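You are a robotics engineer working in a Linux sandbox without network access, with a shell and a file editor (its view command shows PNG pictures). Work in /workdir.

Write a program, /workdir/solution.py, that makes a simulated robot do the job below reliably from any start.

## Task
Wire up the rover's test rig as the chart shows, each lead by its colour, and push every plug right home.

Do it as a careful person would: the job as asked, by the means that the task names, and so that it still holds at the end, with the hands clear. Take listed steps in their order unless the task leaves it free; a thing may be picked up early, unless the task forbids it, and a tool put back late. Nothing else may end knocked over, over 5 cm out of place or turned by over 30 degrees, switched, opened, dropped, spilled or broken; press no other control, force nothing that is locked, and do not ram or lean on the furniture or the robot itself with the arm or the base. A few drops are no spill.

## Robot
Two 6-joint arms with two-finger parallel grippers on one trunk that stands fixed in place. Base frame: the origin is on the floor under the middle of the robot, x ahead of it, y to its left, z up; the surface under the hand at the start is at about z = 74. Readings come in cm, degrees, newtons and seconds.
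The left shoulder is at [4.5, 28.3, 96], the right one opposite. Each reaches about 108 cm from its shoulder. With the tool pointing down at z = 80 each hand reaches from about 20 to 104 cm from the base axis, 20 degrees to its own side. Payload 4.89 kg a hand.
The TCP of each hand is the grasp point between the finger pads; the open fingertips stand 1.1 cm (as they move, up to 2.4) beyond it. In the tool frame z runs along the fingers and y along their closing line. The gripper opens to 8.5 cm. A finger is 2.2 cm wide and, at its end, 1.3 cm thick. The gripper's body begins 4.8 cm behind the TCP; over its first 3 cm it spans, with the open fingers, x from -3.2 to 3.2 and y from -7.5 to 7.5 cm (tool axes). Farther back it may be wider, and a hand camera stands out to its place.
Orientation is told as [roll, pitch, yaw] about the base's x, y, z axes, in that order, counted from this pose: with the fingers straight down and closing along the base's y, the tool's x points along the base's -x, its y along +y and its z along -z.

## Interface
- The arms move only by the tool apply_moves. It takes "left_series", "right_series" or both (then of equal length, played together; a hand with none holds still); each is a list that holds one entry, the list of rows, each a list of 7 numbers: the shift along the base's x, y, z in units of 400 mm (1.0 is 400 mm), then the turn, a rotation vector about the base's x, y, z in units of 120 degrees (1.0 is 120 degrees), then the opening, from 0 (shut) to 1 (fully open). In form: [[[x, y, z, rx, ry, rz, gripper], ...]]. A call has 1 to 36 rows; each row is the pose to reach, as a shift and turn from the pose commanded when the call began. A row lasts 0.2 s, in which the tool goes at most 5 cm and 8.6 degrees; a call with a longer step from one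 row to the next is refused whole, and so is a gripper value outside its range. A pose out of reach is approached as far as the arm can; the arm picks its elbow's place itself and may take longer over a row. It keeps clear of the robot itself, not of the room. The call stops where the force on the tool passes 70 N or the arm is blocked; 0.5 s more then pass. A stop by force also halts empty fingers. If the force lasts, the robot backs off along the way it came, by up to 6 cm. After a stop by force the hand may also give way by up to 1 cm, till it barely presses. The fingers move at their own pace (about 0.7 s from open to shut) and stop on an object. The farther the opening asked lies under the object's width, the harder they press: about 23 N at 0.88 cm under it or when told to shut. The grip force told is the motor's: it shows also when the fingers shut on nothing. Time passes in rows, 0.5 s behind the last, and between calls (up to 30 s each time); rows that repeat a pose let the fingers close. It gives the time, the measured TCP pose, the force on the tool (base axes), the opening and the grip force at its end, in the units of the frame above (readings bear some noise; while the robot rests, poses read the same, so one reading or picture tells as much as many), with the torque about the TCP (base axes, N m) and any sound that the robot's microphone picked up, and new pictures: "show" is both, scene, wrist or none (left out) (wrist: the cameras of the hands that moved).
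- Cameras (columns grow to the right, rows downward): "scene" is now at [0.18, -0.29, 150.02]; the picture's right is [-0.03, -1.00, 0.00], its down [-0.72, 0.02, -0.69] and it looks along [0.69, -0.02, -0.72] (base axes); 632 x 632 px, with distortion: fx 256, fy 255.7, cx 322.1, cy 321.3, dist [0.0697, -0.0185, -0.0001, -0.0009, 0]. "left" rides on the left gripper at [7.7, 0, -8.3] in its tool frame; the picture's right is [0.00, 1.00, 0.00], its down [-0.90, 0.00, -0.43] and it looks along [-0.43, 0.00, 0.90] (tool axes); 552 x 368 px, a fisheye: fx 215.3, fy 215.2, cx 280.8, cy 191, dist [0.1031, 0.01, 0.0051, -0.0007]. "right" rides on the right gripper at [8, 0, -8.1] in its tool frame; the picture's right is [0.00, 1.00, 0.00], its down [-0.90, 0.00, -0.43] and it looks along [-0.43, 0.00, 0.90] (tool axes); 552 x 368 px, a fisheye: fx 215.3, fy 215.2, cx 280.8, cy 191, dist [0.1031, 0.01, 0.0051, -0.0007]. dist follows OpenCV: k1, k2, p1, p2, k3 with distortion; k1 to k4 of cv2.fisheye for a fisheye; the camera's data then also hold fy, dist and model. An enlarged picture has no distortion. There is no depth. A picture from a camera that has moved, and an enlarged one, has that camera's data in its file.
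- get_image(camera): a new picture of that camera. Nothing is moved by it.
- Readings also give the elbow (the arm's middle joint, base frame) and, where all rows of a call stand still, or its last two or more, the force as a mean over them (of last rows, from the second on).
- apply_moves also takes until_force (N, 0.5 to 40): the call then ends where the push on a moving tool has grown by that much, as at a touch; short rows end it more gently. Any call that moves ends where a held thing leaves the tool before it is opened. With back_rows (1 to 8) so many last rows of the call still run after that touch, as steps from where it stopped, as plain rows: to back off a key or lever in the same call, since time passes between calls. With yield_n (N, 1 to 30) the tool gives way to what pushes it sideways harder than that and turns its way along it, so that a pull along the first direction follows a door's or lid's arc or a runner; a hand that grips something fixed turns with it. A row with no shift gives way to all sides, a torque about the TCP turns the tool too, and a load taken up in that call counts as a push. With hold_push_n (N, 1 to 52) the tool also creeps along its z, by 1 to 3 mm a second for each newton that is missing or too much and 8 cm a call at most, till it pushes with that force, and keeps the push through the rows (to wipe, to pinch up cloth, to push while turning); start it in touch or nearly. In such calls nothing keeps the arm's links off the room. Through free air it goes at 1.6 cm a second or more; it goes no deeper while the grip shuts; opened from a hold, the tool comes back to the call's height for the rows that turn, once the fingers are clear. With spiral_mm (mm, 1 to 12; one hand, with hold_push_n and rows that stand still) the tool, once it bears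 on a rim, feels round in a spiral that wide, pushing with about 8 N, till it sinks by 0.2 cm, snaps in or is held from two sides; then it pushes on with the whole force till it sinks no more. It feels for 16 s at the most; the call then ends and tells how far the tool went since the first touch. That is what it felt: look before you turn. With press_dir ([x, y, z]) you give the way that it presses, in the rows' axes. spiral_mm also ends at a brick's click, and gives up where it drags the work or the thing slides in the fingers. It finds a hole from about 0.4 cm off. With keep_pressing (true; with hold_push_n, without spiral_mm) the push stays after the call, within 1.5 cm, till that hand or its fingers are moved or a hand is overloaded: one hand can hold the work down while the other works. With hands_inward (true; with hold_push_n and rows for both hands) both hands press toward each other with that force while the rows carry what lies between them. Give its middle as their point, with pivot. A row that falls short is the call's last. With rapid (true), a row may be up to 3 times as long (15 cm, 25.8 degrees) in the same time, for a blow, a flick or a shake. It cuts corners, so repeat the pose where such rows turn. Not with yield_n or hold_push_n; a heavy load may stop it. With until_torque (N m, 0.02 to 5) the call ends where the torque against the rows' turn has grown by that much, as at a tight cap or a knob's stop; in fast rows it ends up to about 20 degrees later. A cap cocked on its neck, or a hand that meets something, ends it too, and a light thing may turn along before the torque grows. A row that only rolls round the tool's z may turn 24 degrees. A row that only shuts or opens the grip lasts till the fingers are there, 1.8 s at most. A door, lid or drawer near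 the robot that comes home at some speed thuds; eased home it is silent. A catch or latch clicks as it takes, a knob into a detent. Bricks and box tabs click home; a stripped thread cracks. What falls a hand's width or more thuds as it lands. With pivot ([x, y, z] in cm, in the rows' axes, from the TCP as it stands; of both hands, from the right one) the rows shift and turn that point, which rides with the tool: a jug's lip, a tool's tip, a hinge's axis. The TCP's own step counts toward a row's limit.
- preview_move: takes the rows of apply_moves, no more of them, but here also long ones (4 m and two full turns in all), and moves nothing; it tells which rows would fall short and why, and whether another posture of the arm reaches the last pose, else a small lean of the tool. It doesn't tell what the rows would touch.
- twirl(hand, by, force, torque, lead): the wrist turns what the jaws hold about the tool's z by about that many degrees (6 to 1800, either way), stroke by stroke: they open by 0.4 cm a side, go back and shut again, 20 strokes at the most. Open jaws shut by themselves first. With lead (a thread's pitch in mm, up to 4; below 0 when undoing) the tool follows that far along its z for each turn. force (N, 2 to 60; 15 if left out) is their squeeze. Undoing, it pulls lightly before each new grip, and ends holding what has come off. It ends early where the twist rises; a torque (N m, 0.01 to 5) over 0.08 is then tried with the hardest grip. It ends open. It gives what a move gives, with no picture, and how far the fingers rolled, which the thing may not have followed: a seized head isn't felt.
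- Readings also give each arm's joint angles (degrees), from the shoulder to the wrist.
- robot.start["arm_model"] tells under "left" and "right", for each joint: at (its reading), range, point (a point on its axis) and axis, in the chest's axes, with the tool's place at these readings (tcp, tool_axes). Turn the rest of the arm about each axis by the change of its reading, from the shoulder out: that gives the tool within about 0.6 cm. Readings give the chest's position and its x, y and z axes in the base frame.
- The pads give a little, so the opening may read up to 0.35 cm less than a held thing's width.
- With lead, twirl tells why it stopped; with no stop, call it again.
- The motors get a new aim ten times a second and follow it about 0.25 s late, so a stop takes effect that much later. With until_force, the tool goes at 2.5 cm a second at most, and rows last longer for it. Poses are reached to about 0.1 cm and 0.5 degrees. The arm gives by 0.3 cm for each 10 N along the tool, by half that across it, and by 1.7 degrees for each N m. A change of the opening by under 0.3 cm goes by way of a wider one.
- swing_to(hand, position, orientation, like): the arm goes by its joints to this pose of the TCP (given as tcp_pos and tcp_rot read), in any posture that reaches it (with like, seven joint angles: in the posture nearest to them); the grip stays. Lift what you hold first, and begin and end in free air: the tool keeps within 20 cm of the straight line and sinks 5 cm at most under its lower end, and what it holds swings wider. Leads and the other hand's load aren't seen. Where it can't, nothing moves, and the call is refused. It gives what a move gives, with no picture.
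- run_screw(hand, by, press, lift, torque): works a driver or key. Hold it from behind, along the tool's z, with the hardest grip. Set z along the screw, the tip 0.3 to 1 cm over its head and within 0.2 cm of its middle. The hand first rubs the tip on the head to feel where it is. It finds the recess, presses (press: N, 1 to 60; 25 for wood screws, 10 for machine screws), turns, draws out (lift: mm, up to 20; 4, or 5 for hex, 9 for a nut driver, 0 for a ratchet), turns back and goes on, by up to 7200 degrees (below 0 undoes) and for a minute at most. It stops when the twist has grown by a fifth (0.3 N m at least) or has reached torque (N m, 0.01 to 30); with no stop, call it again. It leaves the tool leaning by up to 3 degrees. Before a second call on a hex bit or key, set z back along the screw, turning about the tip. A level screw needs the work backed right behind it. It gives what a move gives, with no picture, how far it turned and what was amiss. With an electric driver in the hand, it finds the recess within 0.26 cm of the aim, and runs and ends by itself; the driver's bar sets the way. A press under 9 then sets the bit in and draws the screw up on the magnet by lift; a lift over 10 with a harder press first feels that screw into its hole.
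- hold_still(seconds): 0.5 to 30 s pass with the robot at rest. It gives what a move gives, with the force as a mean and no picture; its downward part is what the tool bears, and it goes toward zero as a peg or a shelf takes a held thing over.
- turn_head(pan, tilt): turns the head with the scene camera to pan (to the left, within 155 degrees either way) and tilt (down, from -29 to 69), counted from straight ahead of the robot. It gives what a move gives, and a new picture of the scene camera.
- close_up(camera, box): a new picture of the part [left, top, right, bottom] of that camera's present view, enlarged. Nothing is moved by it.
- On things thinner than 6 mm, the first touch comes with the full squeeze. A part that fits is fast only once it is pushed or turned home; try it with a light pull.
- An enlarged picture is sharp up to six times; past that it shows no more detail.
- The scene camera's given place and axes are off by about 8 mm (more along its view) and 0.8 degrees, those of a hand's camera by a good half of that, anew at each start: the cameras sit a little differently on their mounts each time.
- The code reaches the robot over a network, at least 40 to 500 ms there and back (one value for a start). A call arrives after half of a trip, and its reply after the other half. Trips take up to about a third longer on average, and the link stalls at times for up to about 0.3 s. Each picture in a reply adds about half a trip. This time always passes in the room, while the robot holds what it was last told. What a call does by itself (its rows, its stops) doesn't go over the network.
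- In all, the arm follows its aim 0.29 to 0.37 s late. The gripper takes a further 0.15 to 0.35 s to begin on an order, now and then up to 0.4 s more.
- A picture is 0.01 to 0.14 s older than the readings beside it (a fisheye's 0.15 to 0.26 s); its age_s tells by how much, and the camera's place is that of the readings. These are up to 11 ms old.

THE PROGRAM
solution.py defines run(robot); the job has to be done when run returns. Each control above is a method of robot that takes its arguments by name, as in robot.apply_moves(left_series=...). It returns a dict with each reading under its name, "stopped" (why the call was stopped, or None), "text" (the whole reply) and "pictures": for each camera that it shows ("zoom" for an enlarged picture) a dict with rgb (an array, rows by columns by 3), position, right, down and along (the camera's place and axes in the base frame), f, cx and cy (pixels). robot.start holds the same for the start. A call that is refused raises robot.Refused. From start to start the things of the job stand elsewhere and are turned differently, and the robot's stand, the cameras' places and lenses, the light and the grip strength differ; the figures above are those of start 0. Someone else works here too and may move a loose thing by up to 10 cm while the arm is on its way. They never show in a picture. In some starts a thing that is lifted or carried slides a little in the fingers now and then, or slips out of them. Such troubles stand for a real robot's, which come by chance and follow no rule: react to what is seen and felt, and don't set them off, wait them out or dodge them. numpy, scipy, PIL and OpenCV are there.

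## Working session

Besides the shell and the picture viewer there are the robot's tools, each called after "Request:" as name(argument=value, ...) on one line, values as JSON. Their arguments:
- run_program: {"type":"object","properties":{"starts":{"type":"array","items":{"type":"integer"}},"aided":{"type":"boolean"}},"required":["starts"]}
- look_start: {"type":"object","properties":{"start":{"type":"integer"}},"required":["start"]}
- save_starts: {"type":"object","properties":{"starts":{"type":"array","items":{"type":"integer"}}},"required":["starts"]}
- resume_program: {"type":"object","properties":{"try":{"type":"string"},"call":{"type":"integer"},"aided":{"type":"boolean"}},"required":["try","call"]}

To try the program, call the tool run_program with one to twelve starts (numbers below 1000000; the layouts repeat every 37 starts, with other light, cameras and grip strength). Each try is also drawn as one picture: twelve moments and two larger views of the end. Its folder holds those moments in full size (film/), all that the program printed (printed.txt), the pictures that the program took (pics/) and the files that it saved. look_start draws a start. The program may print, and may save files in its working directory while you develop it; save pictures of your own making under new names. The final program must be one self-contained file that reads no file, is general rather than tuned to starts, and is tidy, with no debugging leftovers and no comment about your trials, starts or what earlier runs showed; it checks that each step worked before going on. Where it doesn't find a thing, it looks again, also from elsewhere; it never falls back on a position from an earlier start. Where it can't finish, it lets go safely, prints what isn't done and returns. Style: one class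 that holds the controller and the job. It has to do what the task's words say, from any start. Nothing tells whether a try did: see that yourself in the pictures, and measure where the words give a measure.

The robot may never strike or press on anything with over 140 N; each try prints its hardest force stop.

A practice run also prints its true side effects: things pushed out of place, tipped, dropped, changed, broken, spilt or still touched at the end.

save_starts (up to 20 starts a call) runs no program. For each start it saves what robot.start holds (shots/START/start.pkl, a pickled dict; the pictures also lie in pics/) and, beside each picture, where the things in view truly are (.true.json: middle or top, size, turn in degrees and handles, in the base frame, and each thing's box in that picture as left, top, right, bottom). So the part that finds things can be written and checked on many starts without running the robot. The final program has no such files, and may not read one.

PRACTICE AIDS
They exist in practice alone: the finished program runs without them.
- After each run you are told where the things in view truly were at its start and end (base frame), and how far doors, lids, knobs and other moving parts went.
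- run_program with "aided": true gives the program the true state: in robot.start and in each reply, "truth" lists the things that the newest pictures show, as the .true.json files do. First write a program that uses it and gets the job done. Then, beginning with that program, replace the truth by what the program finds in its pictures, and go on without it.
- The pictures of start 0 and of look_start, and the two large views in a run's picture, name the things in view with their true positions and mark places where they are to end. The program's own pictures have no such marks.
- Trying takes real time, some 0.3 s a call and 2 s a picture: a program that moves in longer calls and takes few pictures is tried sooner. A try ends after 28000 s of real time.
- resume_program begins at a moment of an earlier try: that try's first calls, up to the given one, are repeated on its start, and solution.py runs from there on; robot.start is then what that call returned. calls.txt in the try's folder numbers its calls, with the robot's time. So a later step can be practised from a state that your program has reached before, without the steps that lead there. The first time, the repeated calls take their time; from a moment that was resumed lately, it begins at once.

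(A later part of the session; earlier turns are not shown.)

```bash
cd /workdir/dev; cat mk.sh; for f in head see job dbg; do cp $f.py ${f}_v11.py; done; ./mk.sh clean; wc -l clean.py; sed -n 1,330p clean.py
```

```text
#!/bin/bash
cd /workdir/dev
cat head.py see.py job.py > clean.py
if [ "$1" = clean ]; then cp clean.py ../solution.py; else cat clean.py dbg.py > ../solution.py; fi
python3 -m pyflakes clean.py 2>/dev/null; python3 -c "import ast;ast.parse(open('../solution.py').read())"; awk 'length>125{print FILENAME": "FNR}' clean.py
1208 clean.py
from itertools import combinations, permutations

import cv2
import numpy as np
from scipy.ndimage import percentile_filter
from scipy.optimize import least_squares
from scipy.spatial.transform import Rotation

# Lengths are in cm, angles in degrees, forces in N. The work is planned in the rig's frame: its origin lies on the
# table under the controller's middle socket, x points into the rig's face, y to the left and z up.
TABLE_Z = 74.0
SOCKET_Z = 2.9
SOCKETS = {'GPS unit': 22.5, 'CAMERA unit': 14.5, 'GPS': 7.6, 'CAM': 3.8, 'RADIO': 0.0, 'DRIVE': -3.8, 'POWER': -7.6,
           'RADIO unit': -14.5, 'DRIVER unit': -22.5, '12 V unit': -30.5}
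CHART = {'white': ('GPS unit', 'GPS'), 'blue': ('CAMERA unit', 'CAM'), 'yellow': ('RADIO', 'RADIO unit'),
         'green': ('DRIVE', 'DRIVER unit'), 'red': ('POWER', '12 V unit')}
LEAD = {socket: colour for colour, pair in CHART.items() for socket in pair}
PARTNER = {one: other for pair in CHART.values() for one, other in (pair, pair[::-1])}
PAINT = {'red': (0, 18, 0.49), 'yellow': (52, 16, 0.57), 'green': (136, 35, 0.4), 'blue': (223, 20, 0.44)}
MOUTH = {'white': (1.3, 0.55), 'blue': (1.3, 0.55), 'yellow': (1.3, 0.9), 'green': (1.3, 0.9), 'red': (0.68, 0.68)}
TIP = {'white': 0.9, 'blue': 0.9, 'yellow': 1.3, 'green': 1.3, 'red': 1.0}
BODY = np.array([1.5, 0.9, 0.65])  # half the size of a plug's body
REACH = 90.3  # of a wrist from its arm's first axis, with the hand low over the table
WRIST = 24.2  # from the TCP back to the wrist
OPEN = 2.6  # the opening that goes round a plug and fits between two seated ones
GRIPS = [(along, across, twist) for along in (-0.12, -0.5, -0.9)  # where, on a plug, and how turned the fingers may be
         for across, twist in ((0, 0), (0.2, 0), (-0.2, 0), (0, 10), (0, -10))]
VIEWPOINTS = ((2, 0, -30, 0, 22), (2, 0, -20, -30, 19), (2, 22, -15, 0, 19),  # along the rig, roll, pitch, yaw, distance
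              (8, 0, -38, 0, 18), (12, 0, -5, 0, 18), (18, -22, -20, 25, 20))
SIDE = {'left': 1, 'right': -1}
AHEAD, LEFT, UP = np.eye(3)
DOWNWARD = np.diag([-1.0, 1.0, -1.0])
CORNERS = np.array([[x, y, z] for x in (-1, 1) for y in (-1, 1) for z in (-1, 1)], float)


def turn(roll=0.0, pitch=0.0, yaw=0.0):
    return Rotation.from_euler('xyz', [roll, pitch, yaw], degrees=True).as_matrix()


def ramp(value, low, high):
    return np.clip((value - low) / (high - low), 0, 1)


def points(x, y, z):
    return np.stack(np.broadcast_arrays(x, y, z), -1).astype(float)


def mouth(socket):
    return np.array([0.0, SOCKETS[socket], SOCKET_Z])


def seat(socket):
    """Where the middle of a plug's body is when the plug is home."""
    return mouth(socket) - BODY[0] * AHEAD


def tool_axes(yaw=0.0, lean=0.0):
    """A hand's axes with the fingers down, turned by a yaw and with their tips leaning ahead."""
    return turn(pitch=-lean, yaw=yaw) @ DOWNWARD


def tips_at(place, axes, height):
    """Where the TCP is when the fingers point through a place and their tips are so high above the table."""
    tcp = height - 2.38 * axes[2, 2] + 1.1 * abs(axes[2, 0])
    return place + axes[:, 2] * (tcp - place[2]) / axes[2, 2]


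def heading(axes):
    return np.degrees(np.arctan2(-axes[0, 1], axes[1, 1]))


def facing(yaw, most=150):
    """The yaw of a hand that grasps a thing lying at this yaw: from behind, unless it would have to turn too far."""
    return yaw if abs(yaw) <= most else yaw - np.copysign(180, yaw)


def project(view, places):
    """The pixels at which points appear in a view."""
    local = (np.asarray(places, float) - view['position']) @ view['axes'].T
    depth = np.maximum(local[..., 2], 1e-3)
    x, y = local[..., 0] / depth, local[..., 1] / depth
    k = view.get('dist')
    if k is not None:
        r = np.hypot(x, y) + 1e-9
        if view.get('model') == 'fisheye':
            a = np.arctan(r)
            gain = a * (1 + k[0] * a**2 + k[1] * a**4 + k[2] * a**6 + k[3] * a**8) / r
        else:
            r = np.minimum(r, 2.0)
            gain = 1 + k[0] * r**2 + k[1] * r**4 + k[4] * r**6
        x, y = x * gain, y * gain
    return np.stack([x * view['f'] + view['cx'], y * view.get('fy', view['f']) + view['cy']], -1)


def sample(image, pixels):
    pixels = np.asarray(pixels, np.float32)
    return cv2.remap(image, pixels[..., 0], pixels[..., 1], cv2.INTER_LINEAR, borderMode=cv2.BORDER_REPLICATE)


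def inside(view, pixels, margin=0):
    size = np.array(view['rgb'].shape[1::-1])
    return ((pixels >= margin) & (pixels <= size - 1 - margin)).all(-1)


def remount(view, error):
    """The view with its camera shifted and turned in its own axes."""
    return dict(view, position=view['position'] + error[:3] @ view['axes'],
                axes=Rotation.from_rotvec(error[3:], degrees=True).as_matrix() @ view['axes'])


def from_rig(view, rig):
    """A base-frame view told in the frame of a rig at (x, y, z, yaw)."""
    axes = turn(yaw=rig[3])
    return dict(view, position=(view['position'] - rig[:3]) @ axes, axes=view['axes'] @ axes)


def peak(score):
    """Row and column of a map's highest value, to a fraction of a cell; None if it lies on the rim."""
    i, j = np.unravel_index(np.argmax(score), score.shape)
    if not (0 < i < score.shape[0] - 1 and 0 < j < score.shape[1] - 1):
        return None
    lines = np.array([score[i - 1:i + 2, j], score[i, j - 1:j + 2]])
    return [i, j] + 0.5 * (lines[:, 0] - lines[:, 2]) / np.minimum(lines @ [1, -2, 1], -1e-9)


def hsv(rgb, grey):
    """Hue, saturation and brightness in a light in which the table, of the given colour, is neutral and 1 bright."""
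    return cv2.split(cv2.cvtColor(((rgb + 2.0) / grey).astype(np.float32), cv2.COLOR_RGB2HSV))


def paint(hue, saturation, value, colour):
    """How surely each pixel shows a coloured lead."""
    middle, spread, half = PAINT[colour]
    return (ramp(abs((hue - middle + 180) % 360 - 180), spread, 0.65 * spread)
            * ramp(saturation, half - 0.16, half + 0.16) * ramp(value, 0.12, 0.25)).astype(np.float32)


def disc(radius):
    return cv2.getStructuringElement(cv2.MORPH_ELLIPSE, (2 * int(radius + 0.5) + 1,) * 2)


def plan_view(view, low, high, cell):
    """The table between two corners as seen from above, with maps of each lead and of its cable alone."""
    low = np.asarray(low, float)
    grid = points(np.arange(low[0], high[0], cell)[:, None], np.arange(low[1], high[1], cell), BODY[2])
    pixels = project(view, np.minimum(grid, [-0.8, np.inf, np.inf]))
    rgb = sample(view['rgb'], pixels)
    seen = np.pad((inside(view, pixels) & (grid[..., 0] < -0.8))[1:-1, 1:-1], 1)
    bare = seen & (rgb.min(-1) > 0.5 * rgb.max(-1))
    grey = np.median(rgb[bare] if bare.any() else rgb[0], axis=0) + 2.0
    hue, saturation, value = hsv(rgb, grey)
    tint = {colour: paint(hue, saturation, value, colour) * seen for colour in PAINT}
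    table = cv2.resize(np.where((saturation < 0.25) & (value > 0.5), value, 1).astype(np.float32), None,
                       fx=cell / 0.25, fy=cell / 0.25, interpolation=cv2.INTER_AREA)
    level = np.maximum(percentile_filter(table, 55, 25), cv2.morphologyEx(table, cv2.MORPH_OPEN, disc(6)))
    pale = ramp(saturation, 0.28, 0.16) * seen
    bright = value / cv2.resize(level, value.shape[::-1])
    tint['white'] = (pale * ramp(bright, 1.05, 1.25)).astype(np.float32)
    thin = lambda image: cv2.morphologyEx(image, cv2.MORPH_TOPHAT, disc(0.4 / cell))
    cable = {colour: thin(tint[colour]) for colour in PAINT}
    cable['white'] = (pale * ramp(bright, 0.95, 1.1) * ramp(thin(bright), 0.12, 0.28)).astype(np.float32)
    return dict(tint=tint, cable=cable, seen=seen, grid=grid, low=low, cell=cell, grey=grey, eye=view['position'])


def cell_of(plan, places):
    """Row and column at which points show in a plan view."""
    rays = np.asarray(places, float) - plan['eye']
    flat = plan['eye'] + rays * (BODY[2] - plan['eye'][2]) / rays[..., 2:]
    return (flat[..., :2] - plan['low']) / plan['cell']


def read(plan, image, places):
    """What one of a plan view's maps holds at these points."""
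    cells = cell_of(plan, places)[..., ::-1]
    return sample(image.astype(np.float32), cells.reshape(-1, cells.shape[-2], 2)).reshape(cells.shape[:-1])


def zone(along, across, height, step=0.1):
    """Points that fill a level rectangle."""
    return points(np.arange(along[0], along[1] + 0.01, step)[:, None], np.arange(across[0], across[1] + 0.01, step),
                  height).reshape(-1, 3)


def put(shape, place, yaw):
    """Points turned by a yaw and set over a place on the table."""
    return shape @ turn(yaw=yaw).T + np.asarray(place) * [1, 1, 0]


def plug_masks(plan, place, yaw, origin, size):
    """Where a level plug's body, strain relief, first piece of cable and top show in a part of a plan view."""
    angles = np.arange(12) * np.pi / 6
    ring = lambda x, r, z=0.0: points(x, r * np.cos(angles), z + r * np.sin(angles))
    body = np.vstack([CORNERS * (BODY - 0.1 * (1 - axis)) for axis in np.eye(3)])
    parts = (body, np.vstack([ring(-1.5, 0.42), ring(-2.5, 0.3)]), np.vstack([ring(-2.5, 0.19), ring(-3.6, 0.19, -0.1)]),
             body[body[:, 2] > 0])
    masks = np.zeros((4, *size), np.uint8)
    for mask, part in zip(masks, parts):
        corners = cell_of(plan, put(part + place[2] * UP, place, yaw)) - origin
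        cv2.fillConvexPoly(mask, cv2.convexHull(np.int32(np.round(corners[:, ::-1] * 16))), 1, shift=4)
    return masks


def match_plug(plan, tint, colour, around, reach, yaws):
    """The lying plug that best explains a colour's map near a place."""
    cell = plan['cell']
    pad, span = int(4.2 / cell), int(reach / cell)
    middle = cell_of(plan, around)
    patch = cv2.getRectSubPix(tint, (2 * (pad + span) + 1,) * 2, tuple(middle[::-1]))
    best = dict(score=-np.inf)
    for yaw in yaws:
        masks = plug_masks(plan, around, yaw, middle - pad, (2 * pad + 1,) * 2)
        body, whole = masks[3 if colour == 'white' else 0], masks.max(0)  # white sides are as dull as the table
        tail, ring = whole - masks[0], cv2.dilate(masks[:2].max(0), disc(0.4 / cell)) * (1 - whole)
        kernel = 0.75 * body / body.sum() + 0.25 * tail / max(tail.sum(), 1) - 0.7 * ring / ring.sum()
        score = cv2.matchTemplate(patch, kernel.astype(np.float32), cv2.TM_CCORR)
        if score.max() > best['score']:
            top = np.array(np.unravel_index(np.argmax(score), score.shape))
            best = dict(score=float(score.max()), colour=colour, yaw=(yaw + 180.0) % 360 - 180,
                        place=around + points(*(top - span) * cell, 0))
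    return best


def foreign(plan, colour):
    """Where a plan view shows leads of any other colour."""
    return np.max([tint for other, tint in plan['tint'].items() if other != colour], axis=0)


def find_plugs(plan, colour, seated):
    """The plugs of one colour in a plan view, but for those in the given sockets, the surest first."""
    tint, tried, found = plan['tint'][colour], np.ones(plan['seen'].shape, np.uint8), []
    for socket in seated.intersection(CHART[colour]):
        tint = tint * (1 - cv2.dilate(plug_masks(plan, seat(socket), 0, 0, tint.shape)[:2].max(0), disc(0.2 / plan['cell'])))
    hidden = cv2.dilate(foreign(plan, colour), disc(0.12 / plan['cell']))
    tint = np.maximum(tint, np.minimum(cv2.morphologyEx(tint, cv2.MORPH_CLOSE, disc(0.6 / plan['cell'])), 0.8 * hidden))
    while len(found) < 2 and np.count_nonzero(tried == 0) * plan['cell']**2 < 25:
        blobs = cv2.blur(tint, (int(1.7 / plan['cell']) | 1,) * 2) * tried
        i, j = np.unravel_index(np.argmax(blobs), blobs.shape)
        if blobs[i, j] < 0.4:
            break
        cv2.circle(tried, (int(j), int(i)), int(1.1 / plan['cell']), 0, -1)
        plug = match_plug(plan, tint, colour, plan['grid'][i, j], 1.3, range(0, 360, 12))
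        plug = match_plug(plan, tint, colour, plug['place'], 0.4, plug['yaw'] + np.arange(-9, 10, 3))
        if plug['score'] > 0.42:
            found.append(plug)
            tint *= 1 - plug_masks(plan, plug['place'], plug['yaw'], 0, tint.shape).max(0)
    return sorted(found, key=lambda plug: -plug['score'])


def plug_edges():
    """Points on a plug's outline as seen from behind and above: core point, direction, outward side and radius."""
    r = 0.13
    x, y, z = BODY - r
    edges = [[x, v, z, *LEFT, 1, 0, 1, r] for v in np.linspace(-0.7, 0.7, 12)]
    for side in (-1, 1):
        edges += [[u, side * y, z, *AHEAD, 0, side, 0, r] for u in np.linspace(-1.3, 1.3, 7)]
        edges += [[-x, side * y, w, *UP, 0, side, 0, r] for w in np.linspace(-0.45, 0.45, 4)]
        edges += [[-x, side * v, -z, *LEFT, -1, 0, -1, r] for v in np.linspace(0.5, 0.75, 5)]
        edges += [[-1.5 - u, 0, 0, *AHEAD, 0, side, 0, 0.42 - 0.12 * u] for u in np.linspace(0.45, 0.95, 5)]
        edges += [[-2.5, side * v, -np.sqrt(0.09 - v * v), *LEFT, -1, 0, -1, 0] for v in (0.23, 0.25)]
    return np.array(edges, float)


def edge_image(view, colour, grey):
    """Each pixel's brightness and how surely it has a lead's colour."""
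    rgb = cv2.GaussianBlur(view['rgb'].astype(np.float32), (0, 0), 1.0)
    hue, saturation, value = hsv(rgb, grey)
    own = ramp(saturation, 0.45, 0.25) if colour == 'white' else paint(hue, saturation, value, colour)
    return np.dstack([np.log(rgb @ [0.3, 0.55, 0.15] + 4), own]).astype(np.float32)


def outline_fit(view, image, colour, places, axes):
    """For many poses of a plug, how much of its outline lies on edges of the picture."""
    edges = plug_edges()
    core, along, outward = (edges[:, k:k + 3] @ axes.transpose(0, 2, 1) for k in (0, 3, 6))
    core = core + places[:, None]
    normal = np.cross(along, core - view['position'])
    normal *= (np.sign((normal * outward).sum(-1)) / np.linalg.norm(normal, axis=-1))[..., None]
    rim = project(view, core + normal * edges[:, 9:])
    slope = project(view, core + normal * (edges[:, 9:] + 0.1)) - rim
    deep, within, without, far = (sample(image, rim + share * slope) for share in (-1, -0.25, 0.25, 1))
    step = np.tanh(abs(within - without)[..., 0] / 0.16)
    contrast = step if colour == 'white' else (deep - far)[..., 1]
    return (deep[..., 1] * (0.6 * step + 0.4 * contrast)).mean(1)


def fit_plug(view, colour, grey, place, axes, spread, pivot=0.0):
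    """Refine a plug's pose on a picture. spread tells how far it may be off: along its own axes, then about them,
    turning round a pivot so far ahead of its middle."""
    image = edge_image(view, colour, grey)
    random = np.random.default_rng(0)
    free = np.array(spread) > 0
    count = 60 * 2**free.sum()
    pool = np.vstack([np.zeros(6), random.normal(size=(5 * count, 6)) * random.uniform(0.15, 1.2, (5 * count, 1))])
    for scale in (0.3, 0.2, 0.12, 0.07, 0.04, 0.02, 0):
        change = pool * spread
        turned = axes @ Rotation.from_rotvec(change[:, 3:], degrees=True).as_matrix()
        places = place + change[:, :3] @ axes.T + pivot * (axes[:, 0] - turned[:, :, 0])
        fit = outline_fit(view, image, colour, places, turned)
        order = np.argsort(0.03 * np.log1p(4 * (pool[:, free]**2).sum(1)) - fit)
        best = pool[order[:1 + int(0.1 * count * scale)]]
        pool = np.vstack([best, best[random.integers(len(best), size=count)] + scale * random.normal(size=(count, 6))])
    return dict(place=places[order[0]], axes=turned[order[0]], change=change[order[0]], fit=float(fit[order[0]]))


def socket_response(view, socket, reach, cell):
    """How well a socket's outline fits at each place of the face around the expected one."""
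    half = np.array(MOUTH[LEAD[socket]]) / 2
    pad, span = int(0.85 / cell), int(reach / cell)
    u, v = np.meshgrid(*[np.arange(-pad, pad + 1) * cell] * 2)
    depth = np.hypot(u, v) - half[0] if half[0] == half[1] else np.maximum(abs(u) - half[0], abs(v) - half[1])
    kernel = depth * np.exp(-0.5 * (depth / max(0.04, 1.2 * cell))**2)
    kernel /= np.where(kernel > 0, kernel[kernel > 0].sum(), -kernel[kernel < 0].sum())
    steps = np.arange(-pad - span, pad + span + 1) * cell
    pixels = project(view, mouth(socket) + points(0, steps, steps[:, None]))
    face = np.log(sample(view['rgb'], pixels).astype(np.float32) @ np.float32([0.3, 0.55, 0.15]) + 8)
    return cv2.matchTemplate(face, kernel.astype(np.float32), cv2.TM_CCORR)


def find_socket(view, socket, reach, least=0.25):
    """Where a view shows an empty socket's middle, or None."""
    cell = 0.02
    score = socket_response(view, socket, reach, cell)
    top = peak(score)
    if top is None or score.max() < least:
        return None
    up, along = (top - len(score) // 2) * cell
    return mouth(socket) + [0, along, up]


def find_sockets(view, reach, least):
```

```bash
cd /workdir/dev; sed -n 330,640p clean.py
```

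```text
def find_sockets(view, reach, least):
    """The pixels of the sockets in a view whose camera may be off by so much."""
    shown = [socket for socket in SOCKETS if inside(view, project(view, mouth(socket)), 25)]
    if not shown:
        return {}
    middle = np.mean([mouth(socket) for socket in shown], axis=0)
    cell, best = 0.06, (0.0, view)
    for yaw in np.arange(-4.5, 4.6, 1.5) if reach > 1.5 else [0]:
        for depth in np.arange(-reach, reach + 0.1, 0.4):
            moved = from_rig(view, np.r_[middle - turn(yaw=yaw) @ middle - depth * AHEAD, yaw])
            score = cv2.blur(sum(np.clip(cv2.dilate(socket_response(moved, socket, reach, cell), np.ones((3, 3))), 0, 0.6)
                                 for socket in shown), (3, 3))
            if score.max() > best[0]:
                up, along = (np.array(np.unravel_index(np.argmax(score), score.shape)) - len(score) // 2) * cell
                best = (score.max(), dict(moved, position=moved['position'] - [0, along, up]))
    found = {socket: find_socket(best[1], socket, 0.3, least) for socket in shown}
    return {socket: project(best[1], place) for socket, place in found.items() if place is not None}


def spot_rig(view):
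    """The rig's rough pose (x, y, z, yaw) from its orange controller and azure camera unit, or None."""
    cell, best = 0.5, (1.5, None)

    def mean(image, x0, x1, y0, y1):
        blurred = cv2.blur(image.astype(np.float32), (int((y1 - y0) / cell), int((x1 - x0) / cell)))
        return np.roll(blurred, (-round((x0 + x1) / 2 / cell), -round((y0 + y1) / 2 / cell)), (0, 1))

    for yaw in range(-24, 25, 3):
        grid = points(np.arange(50, 125, cell)[:, None], np.arange(-60, 60, cell), TABLE_Z) @ turn(yaw=yaw).T
        r, g, b = np.moveaxis(sample(view['rgb'], project(view, grid)).astype(np.float32) + 6, -1, 0)
        orange = ramp(np.log(r / b), 0.6, 1.0) * (r > 1.25 * g) * (g > 1.15 * b)
        azure = ramp(np.log(b / r), 0.1, 0.35)
        score = (mean(orange, 0, 2, -10, 10) + mean(orange, 0, 7, -10, 10) - mean(orange, -2, 0, -10, 10)
                 - mean(orange, 0, 4, -13, -10) - mean(orange, 0, 4, 10, 13) + mean(azure, 0, 5, 11.5, 17.5))
        if score.max() > best[0]:
            best = (score.max(), np.r_[grid[np.unravel_index(np.argmax(score), score.shape)], yaw])
    return best[1]


def around(plan, plug, maps):
    """Maps of the leads in a plan view, with a loose plug itself taken out."""
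    body = cv2.dilate(plug_masks(plan, plug['place'], plug['yaw'], 0, plan['seen'].shape).max(0), disc(0.2 / plan['cell']))
    return {colour: image * (1 - body) if colour == plug['colour'] else image for colour, image in plan[maps].items()}


def cables_at(plan, plug):
    """For each lead, how many cm of its cable lie on a plug, and how many where the fingers come down."""
    area = lambda image, shape: read(plan, image, put(shape, plug['place'], plug['yaw'])).sum() * 0.01 / 0.38
    top, side = zone((-1.3, 1.3), (-0.7, 0.7), 1.35), zone((-1.4, 3.6), (1.1, 3.2), 1.2)
    return {colour: np.array([area(cable, top), area(cable, side) + area(cable, side * [1, -1, 1])])
            for colour, cable in around(plan, plug, 'cable').items()}


def way_in(plan, plug, solids):
    """The nearest place, in a plug's own axes, where shut fingers can come down to its top without meeting a lead."""
    leads = [*around(plan, plug, 'cable').values(), *(around(plan, plug, 'tint')[colour] for colour in PAINT)]
    offsets = zone((-1.5, 2.5), (-3, 3), 0, 0.25)
    fingers = put(offsets[:, None] + zone((-1.4, 1.4), (-1.6, 1.6), 1.7), plug['place'], plug['yaw'])
    cost = (read(plan, np.max(leads, axis=0), fingers).mean(1) + 0.008 * np.linalg.norm(offsets, axis=1)
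            + 0.008 * np.maximum(-offsets[:, 0], 0))
    cost += [slack(place, plug['yaw'], 0, solids) < 0 for place in put(offsets, plug['place'], plug['yaw'])]
    return offsets[np.argmin(cost)]


def trace_cable(plan, plug):
    """Points half a cm apart along a loose plug's cable, each with the yaw that leads back to the plug."""
    own, hidden = plan['tint'][plug['colour']], foreign(plan, plug['colour'])
    image = np.maximum(cv2.blur(own, (int(0.3 / plan['cell']) | 1,) * 2), 0.4 * hidden)
    courses = [(-swing / 180, [(put(np.array([-2.5, 0, 0.65]), plug['place'], plug['yaw'] + swing), plug['yaw'] + swing)])
               for swing in (0, 180)]
    bends = np.arange(-18, 19, 3)
    for step in range(34):
        longer = []
        for score, course in courses:
            place, yaw = course[-1]
            angles = np.radians(yaw + bends)
            ends = points(place[0] - 0.5 * np.cos(angles), place[1] - 0.5 * np.sin(angles), max(0.2, 0.6 - 0.05 * step))
            gains = read(plan, image, ends) - (bends / 30)**2
            longer += [(score + gain, course + [(end, yaw + bend)]) for gain, end, bend in zip(gains, ends, bends)]
        distinct = {(*np.round(course[-1][0] / 0.2), course[-1][1] // 9): (score, course)
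                    for score, course in sorted(longer, key=lambda entry: entry[0])}
        courses = sorted(distinct.values(), key=lambda entry: -entry[0])[:150]
    return [(place, (yaw + 180) % 360 - 180) for place, yaw in courses[0][1]]


def outgoing_strand(plan, colour):
    """Place and yaw of a lead's cable where it runs off the near side of a plan view, if one strand alone does so."""
    rows = plan['cable'][colour][np.int32((np.array([-24, -26, -28.5]) - plan['low'][0]) / plan['cell'])] > 0.3
    if (np.diff(rows[:2]).sum(1) != 2).any() or not rows[2].any():
        return None
    inner, outer = (plan['grid'][0, row, 1].mean() for row in rows[:2])
    return points(-25, (inner + outer) / 2, 0.2), np.degrees(np.arctan2(inner - outer, 2))


def distance(plug, other):
    return np.linalg.norm(plug['place'] - other['place'])


def slack(place, yaw, gap, solids):
    """How far fingers that come down round a place, with this yaw and opening, stay from the rig and from solid points."""
    local = abs((solids - place) @ turn(yaw=yaw))
    from_rig_face = -place[0] - abs(turn(yaw=yaw)[0, :2]) @ [1.6, 3.1 + gap / 2]
    return np.maximum(local[:, 0] - 1.1, local[:, 1] - 1.3 - gap / 2).min(initial=from_rig_face)


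def crowding(socket, plug):
    """How much a plug in this socket threatens to hem in a loose plug, which may yet be dragged a few cm."""
    x, y, _ = plug['place']
    closely_set = abs(SOCKETS[socket]) < 10
    return (1 + closely_set) * ramp(x, -16, -8) * np.exp(-((y - SOCKETS[socket]) / 4.5)**2)


def covering(socket, plug):
    """How likely the cable from this socket, with both of its ends plugged in, is to run over a loose plug."""
    back = np.arange(4, 19, 0.5)
    drift = (SOCKETS[PARTNER[socket]] - SOCKETS[socket]) * np.interp(back, [5, 10, 16, 19], [0, 0.08, 0.27, 0.5])
    local = abs((points(-back, SOCKETS[socket] + drift, 0) - plug['place']) @ turn(yaw=plug['yaw']))
    clear = np.maximum(local[:, 0] - 1.8, local[:, 1] - 2.0)
    return np.max(0.5 - 0.5 * np.tanh(clear / np.interp(back, [6, 10, 16], [0.6, 1.2, 3])))

class Wiring:
    """Plugs each lead of the test rig into the two sockets that the chart gives for its colour."""

    def __init__(self, robot):
        self.robot = robot
        self.state = dict(robot.start)
        self.grip = {hand: 1.0 for hand in SIDE}
        self.heard = ''
        self.rig = np.zeros(4)
        self.mount = {camera: np.zeros(6) for camera in ('left', 'right', 'scene')}
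        self.lens = {camera: self.as_view(picture) for camera, picture in robot.start['pictures'].items()}
        self.eye = {}
        for hand in SIDE:
            place, axes = self.pose(hand)
            self.eye[hand] = ((self.lens[hand]['position'] - place) @ axes, self.lens[hand]['axes'] @ axes)
        self.sightings = []
        self.grey = {}
        self.table = None
        self.plugs = {}
        self.seated = set()
        self.failures = dict.fromkeys(SOCKETS, 0)
        self.misses = dict.fromkeys(SOCKETS, 0)
        self.drawn = dict.fromkeys(SOCKETS, 0)

    # Moving

    def in_rig(self, place):
        return (np.asarray(place, float) - self.rig[:3]) @ turn(yaw=self.rig[3])

    def pose(self, hand):
        axes = turn(yaw=-self.rig[3]) @ turn(*self.state[hand + '_tcp_rot']) @ DOWNWARD
        return self.in_rig(self.state[hand + '_tcp_pos']), axes

    def gap(self, hand):
        return self.state[hand + '_finger_gap']

    def force(self, hand):
        return np.array(self.state[hand + '_contact_force']) @ turn(yaw=self.rig[3])

    def reach_left(self, hand, place, axes):
        """By how many cm a hand could reach beyond this pose, or by how many degrees turn beyond it."""
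        axis = np.add(self.robot.start['arm_model'][hand]['point'][0], self.robot.start['chest position'])
        x, y, _ = np.transpose(place - WRIST * axes[:, 2] - self.in_rig(axis))
        return np.minimum(REACH - np.hypot(x, y), 160 - abs(heading(axes) - np.degrees(np.arctan2(y, x))))

    def choose_hand(self, *poses):
        """The hand and the least lean that reach all these (place, yaw) pairs, or None."""
        for lean in (0, 7, 14):
            spare = {hand: min(self.reach_left(hand, place, tool_axes(yaw, lean)) for place, yaw in poses)
                     for hand in SIDE}
            if max(spare.values()) > 0:
                return max(spare, key=spare.get), lean
        return None

    def play(self, hand, rows, **options):
        """Play rows of shift, turn and opening; tell whether they ran to their end."""
        to_base = turn(yaw=self.rig[3])
        for first in range(0, len(rows), 36):
            part = np.array(rows[first:first + 36], float)
            before = np.array(rows[first - 1], float) if first else np.zeros(7)
            spin = Rotation.from_rotvec(part[:, 3:6], degrees=True) * Rotation.from_rotvec(-before[3:6], degrees=True)
            part[:, :3] = (part[:, :3] - before[:3]) @ to_base.T / 40
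            part[:, 3:6] = spin.as_rotvec(degrees=True) @ to_base.T / 120
            reply = self.robot.apply_moves(**{hand + '_series': [part.tolist()]}, **options)
            self.state.update(reply)
            self.heard += ''.join(line for line in reply['text'].split('\n') if line.startswith('heard'))
            if reply['stopped']:
                return False
        return True

    def move(self, hand, *path, axes=None, gap=None, step=3.0, rest=0, **options):
        """Go through the points of a path in straight lines, turning to the given axes on its longest leg."""
        place, now = self.pose(hand)
        if gap is not None:
            self.grip[hand] = gap / 8.5
        spin = np.zeros(3) if axes is None else Rotation.from_matrix(axes @ now.T).as_rotvec(degrees=True)
        corners = np.array([place, *(path or [place])], float) - place
        legs = np.diff(corners, axis=0)
        turning = int(np.argmax(np.linalg.norm(legs * [1, 1, 0.01], axis=1)))
        rows = []
        for k, leg in enumerate(legs):
            count = np.ceil(max(1, np.linalg.norm(leg) / step, np.linalg.norm(spin) / 7 * (k == turning)))
            rows += [[*(corners[k] + share * leg), *(spin * np.clip(k - turning + share, 0, 1)), self.grip[hand]]
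                     for share in np.arange(1, count + 1) / count]
        return self.play(hand, rows + rows[-1:] * rest, **options)

    def shift(self, hand, by, **options):
        return self.move(hand, self.pose(hand)[0] + by, **options)

    def settle(self, hand, place, axes):
        """Take out what a move has left undone; tell whether the hand is there."""
        for _ in range(3):
            now, now_axes = self.pose(hand)
            miss = np.linalg.norm(place - now)
            if miss > 1.5 or (miss < 0.04 and Rotation.from_matrix(axes @ now_axes.T).magnitude() < 0.008):
                break
            self.move(hand, place, axes=axes, step=0.5, rest=1)
        return np.linalg.norm(place - self.pose(hand)[0]) < 0.2

    def travel(self, hand, place, axes, height=10.0, **options):
        """Go to a pose, keeping at least so high over the table on the way."""
        if abs(heading(axes) - heading(self.pose(hand)[1])) > 170:
            self.move(hand, axes=tool_axes())
        ends = [end + (height - end[2]) * UP for end in (self.pose(hand)[0], place) if end[2] < height - 0.1]
        return self.move(hand, *ends, place, axes=axes, **options)

    def park(self, hand):
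        place = self.in_rig([52.0, 46.0 * SIDE[hand], TABLE_Z + 26])
        if np.linalg.norm(place - self.pose(hand)[0]) > 2:
            self.travel(hand, place, tool_axes(), height=14, step=4.5)

    def take_hand(self, hand):
        """Leave the space over the table to one hand."""
        for other in SIDE:
            if other != hand:
                self.park(other)

    # Looking

    @staticmethod
    def as_view(picture):
        u, _, v = np.linalg.svd(np.array([picture['right'], picture['down'], picture['along']], float))
        return dict(picture, axes=u @ v, position=np.array(picture['position'], float))

    def whole_view(self, camera):
        return self.as_view(self.robot.get_image(camera=camera)['pictures'][camera])

    def close_up(self, camera, places):
        """An enlarged picture that holds the given points, in the base frame and with the camera's given pose."""
        lens = from_rig(self.lens[camera], self.rig)
        if camera in SIDE:
            (place, axes), (offset, own) = self.pose(camera), self.eye[camera]
            lens.update(position=place + axes @ offset, axes=own @ axes.T)
        pixels = project(remount(lens, self.mount[camera]), places)
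        size = np.array(lens['rgb'].shape[1::-1])
        low = np.clip(pixels.min(0), 0, size - 30)
        high = np.clip(pixels.max(0), low + 30, size)
        reply = self.robot.close_up(camera=camera, box=[int(edge) for edge in (*low, *high)])
        return self.as_view(reply['pictures']['zoom'])

    def look(self, camera, places):
        return from_rig(remount(self.close_up(camera, places), self.mount[camera]), self.rig)

    def look_at_grip(self, hand):
        place, axes = self.pose(hand)
        return self.look(hand, place + np.array([[-4.2, 0, -1], [3.2, 0, 2.3], [0, 2.4, 2], [0, -2.4, 2]]) @ axes.T)

    # Finding the rig

    def find_rig(self):
        """Look for the rig with the head, turning it if need be, till the rig has been found and measured."""
        for pan in (None, 0, 25, -25):
            if pan is not None:
                self.lens['scene'] = self.as_view(self.robot.turn_head(pan=pan, tilt=45)['pictures']['scene'])
            rough = spot_rig(self.whole_view('scene'))
            if rough is not None and self.measure_rig(rough):
                return True
        return False

    def measure_rig(self, rough):
        """Measure the rig's pose, from ever closer, together with the way each camera sits on its mount."""
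        self.rig, self.mount, self.sightings = rough, dict.fromkeys(self.mount, np.zeros(6)), []
        self.aim('left', 2, 0, -20, 0, 38)
        nearer = spot_rig(self.whole_view('left'))
        if nearer is not None and np.linalg.norm(nearer[:2] - rough[:2]) < 12:
            self.rig = nearer
        if not all(map(self.calibrate, SIDE)) or len({socket for *_, seen in self.sightings for socket in seen}) < 8:
            return False
        head = self.lens['scene']
        true, seen = (head['axes'] @ (rig[:3] - head['position']) for rig in (self.rig, rough))
        self.mount['scene'] = np.r_[0, 0, 0, np.degrees(np.cross(true, seen) / (true @ seen))]
        self.sight('scene', [mouth('GPS unit') + 4 * LEFT, mouth('12 V unit') - 4 * LEFT], 3.6, 0.08)
        return True

    def aim(self, hand, along, roll, pitch, yaw, away):
        """Point a hand's camera at the rig's face, so far along it to the hand's side. Gives points that frame the view."""
        side, (offset, own) = SIDE[hand], self.eye[hand]
        axes = turn(roll * side, pitch, yaw * side) @ DOWNWARD
        right, down, ahead = own @ axes.T
        target = np.array([0, along * side, SOCKET_Z])
        self.travel(hand, target - away * ahead - axes @ offset, axes, height=8, rest=2)
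        return target + 0.55 * away * np.array([right, -right, down, -down])

    def calibrate(self, hand):
        seen = 0
        for viewpoint in VIEWPOINTS:
            seen += self.sight(hand, self.aim(hand, *viewpoint), 1.2 if seen else 3.2)
        self.park(hand)
        return seen >= 4

    def sight(self, camera, places, reach, least=0.25):
```

```bash
cd /workdir/dev; sed -n 640,930p clean.py
```

```text
    def sight(self, camera, places, reach, least=0.25):
        """Find sockets in a new picture, and fit the rig's pose and the cameras' mounts to all that were seen."""
        picture = self.close_up(camera, places)
        found = find_sockets(from_rig(remount(picture, self.mount[camera]), self.rig), reach, least)
        if len(found) < (4 if reach > 1.5 else 2):
            return False
        sightings = self.sightings + [(camera, picture, found)]
        split = lambda x: dict(zip(self.mount, x[4:].reshape(-1, 6)))

        def misfit(x):
            errors = [project(from_rig(remount(view, split(x)[name]), x[:4]), [*map(mouth, seen)]) - [*seen.values()]
                      for name, view, seen in sightings]
            return np.r_[np.concatenate(errors).ravel(), 0.5 * x[4:], 0.3 * (x[2] - TABLE_Z)]

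        rough = least_squares(misfit, np.concatenate([self.rig, *self.mount.values()])).x
        fitted = least_squares(misfit, rough, loss='cauchy', f_scale=0.7).x
        if abs(split(fitted)[camera] / [1, 1, 2, 1, 1, 1]).max() > (2 if camera in SIDE else 4):
            return False
        self.rig, self.mount, self.sightings = fitted[:4], split(fitted), sightings
        return True

    # Finding the plugs

    def survey(self):
        """Map the table from the head, with both hands out of the way, and tell each empty socket its plug."""
        self.take_hand(None)
        view = self.look('scene', points([0, 0, -26, -26], [34, -42, 34, -42], 0))
        self.table = plan_view(view, (-33, -48), (0, 40), 0.125)
        self.grey = self.grey or dict.fromkeys(SIDE, self.table['grey'])
        last_seen = [dict(self.plugs[socket], score=0) for socket in self.loose() if self.plugs[socket]['place'][2] < 1]
        self.plugs = {}
        for colour in CHART:
            found = find_plugs(self.table, colour, self.seated)
            if sum(plug['score'] > 0.6 for plug in found) > len(self.empty(colour)):
                self.seated -= {socket for socket in CHART[colour] if socket in self.seated and not self.inspect(socket)}
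            if len(found) < len(self.empty(colour)):
                found += self.search(colour) + [plug for plug in last_seen if plug['colour'] == colour]
                found.sort(key=lambda plug: -plug['score'])
                found = found[:1] + [plug for plug in found if distance(plug, found[0]) > 1.5]
            self.pair_up(colour, found)

    def search(self, colour):
        """Look for a lead's loose plugs with the hands, from over each part of the table."""
        found = []
        for along in (22, 6, -12, -30):
            middle = np.array([-13.0, along, 0])
            hand, lean = self.choose_hand((middle, 0)) or (None, 0)
            if hand:
                self.take_hand(hand)
                self.travel(hand, middle + [5, 0, 22], tool_axes(0, lean), gap=8.5, step=4.5, rest=2)
                view = self.look(hand, put(zone((-15, 13), (-15, 15), 0, 2), middle, 0))
                plan = plan_view(view, middle[:2] - [20, 16], middle[:2] + [13, 16], 0.1)
                found += find_plugs(plan, colour, self.seated)
        return found

    def empty(self, colour):
        return [socket for socket in CHART[colour] if socket not in self.seated]

    def loose(self):
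        return [socket for socket in self.plugs if socket not in self.seated]

    def pair_up(self, colour, found):
        """Share a lead's loose plugs out among its empty sockets, so that it doesn't cross itself."""
        self.plugs.update({socket: dict(colour=colour, place=seat(socket), yaw=0.0)
                           for socket in CHART[colour] if socket in self.seated})
        sockets = self.empty(colour)
        found = sorted(found[:len(sockets)], key=lambda plug: -plug['place'][1])
        if len(found) == 1:
            sockets.sort(key=lambda socket: abs(SOCKETS[socket] - found[0]['place'][1]))
        self.plugs.update(zip(sockets, found))

    # Planning. A cable that is laid over a loose plug, or a plug close beside it, keeps the fingers from it.

    def solids(self, *sockets):
        """Points of all plugs but those for these sockets, with the stiff ends of the seated ones' cables."""
        body, tail = zone((-1.5, 1.5), (-0.9, 0.9), 0, 0.3), lambda length: zone((-length, 2.3), (-0.3, 0.3), 0, 0.3)
        shapes = [put(np.vstack([body, tail(3.7 if name in self.seated else 2.4)]), plug['place'], plug['yaw'])
                  for name, plug in self.plugs.items() if name not in sockets]
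        return np.vstack([np.empty((0, 3)), *shapes])

    def best_grip(self, socket):
        """The place and yaw at which the fingers have most room round a loose plug, and the room they have."""
        plug, solids, offers = self.plugs[socket], self.solids(socket), []
        for along, across, twist in GRIPS:
            place, yaw = plug['place'] + turn(yaw=plug['yaw']) @ [along, across, 0], facing(plug['yaw']) + twist
            room = slack(place, yaw, OPEN, solids)
            offers.append((min(room, 0.3) + 0.2 * along - 0.4 * abs(across) - 0.012 * abs(twist), place, yaw, room))
        return max(offers, key=lambda offer: offer[0])[1:]

    def hemmed_in(self, socket):
        return self.best_grip(socket)[2] < -0.1

    def way_along(self, socket):
        """The nearest free point on a plug's axis from which open fingers meet only loose plugs on their way to it."""
        plug, solids, fixed = self.plugs[socket], self.solids(socket), self.solids(*self.loose())
        for along in sorted(np.arange(-3.5, 5.1, 0.25), key=lambda along: max(along, -2 * along)):
            entry, yaw = plug['place'] + along * turn(yaw=plug['yaw'])[:, 0], facing(plug['yaw'])
            path = np.linspace(entry, plug['place'], 6)
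            if slack(entry, yaw, OPEN, solids) > 0.2 and all(slack(place, yaw, OPEN, fixed) > 0 for place in path):
                return entry
        return None

    def harm(self, first, later):
        """What speaks against plugging in the lead of one colour before that of another."""
        own, others = ([self.plugs[name] for name in self.loose() if LEAD[name] == colour] for colour in (first, later))
        cost = sum(crowding(socket, plug) + 0.5 * covering(socket, plug) for socket in self.empty(first) for plug in others)
        for plug in own:
            cost += 0.6 * ramp(cables_at(self.table, plug)[later][0], 0.2, 0.7)
            cost += 0.3 * sum(distance(plug, other) < 3.2 for other in others)
        return cost + 0.2 * min(self.failures[socket] for socket in CHART[first]) + 2 - len(own)

    def risk_to_partner(self, socket):
        """How likely a lead's other end is to be hemmed in once this end is plugged in."""
        if PARTNER[socket] not in self.loose():
            return 0
        plug, other = self.plugs[socket], self.plugs[PARTNER[socket]]
        push = (SOCKETS[socket] - plug['place'][1]) * np.sign(other['place'][1] - plug['place'][1])
        return (sum(crowding(name, other) for name in self.seated | {socket}) + 0.5 * ramp(other['place'][0], -7, -4)
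                + 0.08 * max(push, 0))

    def next_socket(self):
        """The socket to fill next, or None. A lead that is begun or troublesome is finished before any other."""
        hopeful = [socket for socket in self.loose() if self.failures[socket] < 12]
        begun = [socket for socket in hopeful if PARTNER[socket] in self.seated or self.failures[socket] > 3]
        if begun or not hopeful:
            return max(begun, key=self.failures.get, default=None)
        colours = [colour for colour in CHART if set(CHART[colour]).intersection(hopeful)]
        harms = {pair: self.harm(*pair) for pair in permutations(colours, 2)}
        order = min(permutations(colours), key=lambda order: sum(harms[pair] for pair in combinations(order, 2)))
        return min((socket for socket in hopeful if LEAD[socket] == order[0]),
                   key=lambda name: self.risk_to_partner(name) + 0.3 * self.hemmed_in(name) + 0.1 * self.failures[name])

    def endangered(self, socket):
        """A loose plug near the rig that should be drawn back before this socket is filled, or None."""
        for name in sorted(self.loose(), key=lambda name: -self.plugs[name]['place'][0]):
            plug = self.plugs[name]
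            risk = (self.risk_to_partner(socket) if name == PARTNER[socket]
                    else sum(crowding(empty, plug) for empty in self.empty(LEAD[socket])))
            if name != socket and plug['place'][0] > -8 and risk > 0.3 and self.drawn[name] < 3:
                return name
        return None

    def strayed(self):
        """An empty socket whose lead runs from its other socket off the table's near side, or None."""
        for socket in map(PARTNER.get, sorted(self.seated)):
            unseen = socket not in self.seated and self.plugs.get(socket, {}).get('score', 0) < 0.6
            if unseen and self.drawn[socket] < 6 and outgoing_strand(self.table, LEAD[socket]):
                return socket
        return None

    def free_spot(self, socket, yaw, hand, lean):
        """A clear place on the table for this socket's plug, within this hand's reach and one's for the socket."""
        plug = self.plugs[socket]
        spots = zone((-20, -9), (-40, 32), BODY[2], 1.0)
        clutter = np.max(list(around(self.table, plug, 'tint').values()), axis=0)
        room = zone((-2.5, 3.0), (-3.2, 3.2), 0.4, 0.2) @ turn(yaw=yaw).T
        cost = 12 * read(self.table, clutter, spots[:, None] * [1, 1, 0] + room).mean(1)
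        cost += 0.04 * np.linalg.norm(spots - plug['place'], axis=1) + 0.02 * np.linalg.norm(spots - seat(socket), axis=1)
        cost += 10 * (self.reach_left(hand, spots, tool_axes(yaw, lean)) < 0)
        cost += 2 * np.array([self.choose_hand((spot, yaw), (seat(socket), 0)) is None for spot in spots])
        if PARTNER[socket] in self.plugs:
            apart = spots - self.plugs[PARTNER[socket]]['place']
            cost += 0.5 * np.maximum(np.linalg.norm(apart, axis=1) - 26, 0)
            cost += ramp(apart[:, 1] * np.sign(SOCKETS[socket] - SOCKETS[PARTNER[socket]]), 5, 0)
        return spots[np.argmin(cost)]

    # Handling a plug

    def overlook(self, hand, lean, place, yaw, height):
        """A hand's view of the table at and behind a place, from so high over it, and the plan view of that."""
        self.take_hand(hand)
        self.travel(hand, place + height * UP, tool_axes(yaw, lean), height=9, gap=OPEN, step=4.5, rest=2)
        view = self.look(hand, put(height * points([0.47, -1.53, 0, 0], [0, 0, 0.88, -0.88], 0), place, yaw))
        plan = plan_view(view, place[:2] - 1.65 * height, place[:2] + 1.65 * height, 0.007 * height)
        self.grey[hand] = plan['grey']
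        return view, plan

    def hover(self, hand, lean, socket):
        """Look at a loose plug from close above and note how it lies now. Gives the plan view and if it shows the plug."""
        for _ in range(3):
            plug = self.plugs[socket]
            yaw = facing(plug['yaw'])
            view, plan = self.overlook(hand, lean, plug['place'], yaw, 8.5)
            found = min(find_plugs(plan, plug['colour'], self.seated), key=lambda one: distance(one, plug), default=None)
            if found is None or distance(found, plug) > 4:
                return plan, self.refine(hand, plug, view, [0.4, 0.4, 0, 0, 0, 6])
            self.plugs[socket] = found
            if distance(found, plug) < 1.2 and abs(facing(found['yaw']) - yaw) < 20:
                self.refine(hand, found, view, [0.2, 0.2, 0, 0, 0, 4])
                return plan, True
        return plan, False

    def refine(self, hand, plug, view, spread):
        """Measure a lying plug's place and yaw on its outline, seen from behind. Tell whether the view shows that."""
        if facing(plug['yaw']) != plug['yaw']:
            return False
        fit = fit_plug(view, plug['colour'], self.grey[hand], plug['place'], turn(yaw=plug['yaw']), spread)
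        if fit['fit'] > 0.48:
            plug.update(place=fit['place'], yaw=plug['yaw'] + fit['change'][5])
        return fit['fit'] > 0.48

    def lower(self, hand, place, axes, clearance, gap):
        """Bring the fingertips down over a point till they are so high above the table. Tell whether they got there."""
        goal = tips_at(place, axes, clearance)
        if self.pose(hand)[0][2] > goal[2] + 2:
            above = goal + 2.8 * UP
            if self.travel(hand, above, axes, height=min(self.pose(hand)[0][2], 9), gap=gap, step=0.5, until_force=8):
                self.settle(hand, above, axes)
        if np.linalg.norm((self.pose(hand)[0] - goal)[:2]) < 0.5 and np.linalg.norm(self.force(hand)) < 6:
            self.move(hand, goal, axes=axes, gap=gap, step=0.4, until_force=4)
        if np.linalg.norm(self.pose(hand)[0] - goal) > 0.45:
            self.let_go(hand, gap)
            return False
        return True

    def pinch(self, hand, place, axes, clearance, gap=OPEN):
        """Shut the fingers round a point, with their tips so high above the table."""
        return self.lower(hand, place, axes, clearance, gap) and self.move(hand, gap=0)

    def holds(self, hand):
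        return 1.55 < self.gap(hand) < 2.05

    def let_go(self, hand, gap=OPEN):
        """Open the fingers and lift them clear, giving way to a cable that hangs on them till it drops off."""
        self.move(hand, gap=gap)
        for _ in range(5):
            risen = self.shift(hand, (18 - self.pose(hand)[0][2]) * UP, step=0.5, rest=2, until_force=3)
            place, pull = self.pose(hand)[0], self.force(hand) * [1, 1, 0]
            if np.linalg.norm(pull) > 2 or (not risen and place[2] > 7):
                pull += AHEAD * (place[0] < -7)
                self.shift(hand, 2 * pull / max(np.linalg.norm(pull), 1), step=0.4, until_force=3)
            elif risen:
                break

    def lay_down(self, hand, place, axes):
        """Carry the held plug over a place, lower it till it touches the table and let go."""
        if self.holds(hand):
            self.travel(hand, place * [1, 1, 0] + 6.5 * UP, axes, height=6.5, step=0.5, until_force=6)
            self.shift(hand, (tips_at(place, axes, 0.15) - self.pose(hand)[0]) * UP, step=0.3, until_force=3)
        self.let_go(hand)

    def topple(self, hand, lean, socket):
        """Lay a plug that was grasped on its edge down flat, each time the other way, as its cable may twist it back."""
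        spot = self.free_spot(socket, 0, hand, lean)
        self.travel(hand, spot + 6 * UP, tool_axes(0, lean), height=6.5, step=0.5, until_force=6)
        self.move(hand, axes=turn(roll=46 * (-1)**self.failures[socket]) @ tool_axes(0, lean))
        self.shift(hand, -6 * UP, step=0.4, until_force=3)
        self.shift(hand, 0.5 * UP)
        self.move(hand, gap=2.4)
        self.shift(hand, 4 * UP - 5 * self.pose(hand)[1][:, 2])

    def tow(self, hand, lean, socket):
        """Draw a plug by its own cable away from the rig and the other plugs. Each new try takes hold farther from it."""
        plug, solids = self.plugs[socket], self.solids(socket)
        behind = put(points(-5, 0, 0), plug['place'], facing(plug['yaw']))
        _, plan = self.overlook(hand, lean, behind, facing(plug['yaw']), 12.5)
        own, others = plan['tint'][plug['colour']], foreign(plan, plug['colour'])
        fingers = zone((-1.2, 1.2), (-1.9, 1.9), 0)
        flanks, between = fingers[abs(fingers[:, 1]) > 0.6], fingers[abs(fingers[:, 1]) < 0.8]
        choices = []
        for k, (place, yaw) in list(enumerate(trace_cable(plan, plug)))[3:]:
            on = lambda image, shape: read(plan, image, put(shape + place[2] * UP, place, yaw)).mean()
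            cost = (10 * on(others, between) + 14 * max(on(others, fingers + lift * UP) for lift in (0, 2.5))
                    + 5 * on(own, flanks) + 2 * (1 - on(own, zone((-1, 1), (0, 0), 0)))
                    + 0.04 * abs(k - 14 * (self.failures[socket] % 3)))
            reached = self.reach_left(hand, place, tool_axes(facing(yaw, 100), lean)) > 0
            if reached and cost < 5 and slack(place, yaw, 1.4, solids) > 0.2:
                choices.append((cost, k, place, yaw))
        _, k, place, yaw = min(choices, default=(None,) * 4)
        if choices and self.pinch(hand, place, tool_axes(facing(yaw, 100), lean), 0.06, gap=1.1):
            if self.gap(hand) > 0.1:
                self.pull(hand, socket, yaw, np.clip(plug['place'][0] + 11.5 + 0.1 * k, 4.5, 9))
            self.drop_cable(hand)

    def drop_cable(self, hand):
        """Let go of a pinched cable, opening wide just over the lying plugs, as a bent cable jams in a narrow gap."""
        self.shift(hand, (3.9 - self.pose(hand)[0][2]) * UP, gap=1.4, step=0.4, until_force=3)
        self.let_go(hand, gap=5)

    def reel_in(self, socket):
        """Draw a lead's end that has gone over the table's near edge back towards its socket."""
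        self.drawn[socket] += 1
        place, yaw = outgoing_strand(self.table, LEAD[socket])
        hand, lean = self.choose_hand((place, yaw)) or (None, 0)
        if hand:
            self.take_hand(hand)
            self.travel(hand, place + 9 * UP, tool_axes(yaw, lean), gap=1.4, step=4.5, rest=2)
            if self.pinch(hand, place, tool_axes(yaw, lean), 0.06, gap=1.4):
                root = SOCKETS[PARTNER[socket]]
                goal = points(-12, root + np.copysign(17, SOCKETS[socket] - root), 6)
                self.move(hand, self.pose(hand)[0] + 3.5 * UP, goal, step=0.4, until_force=8)
```

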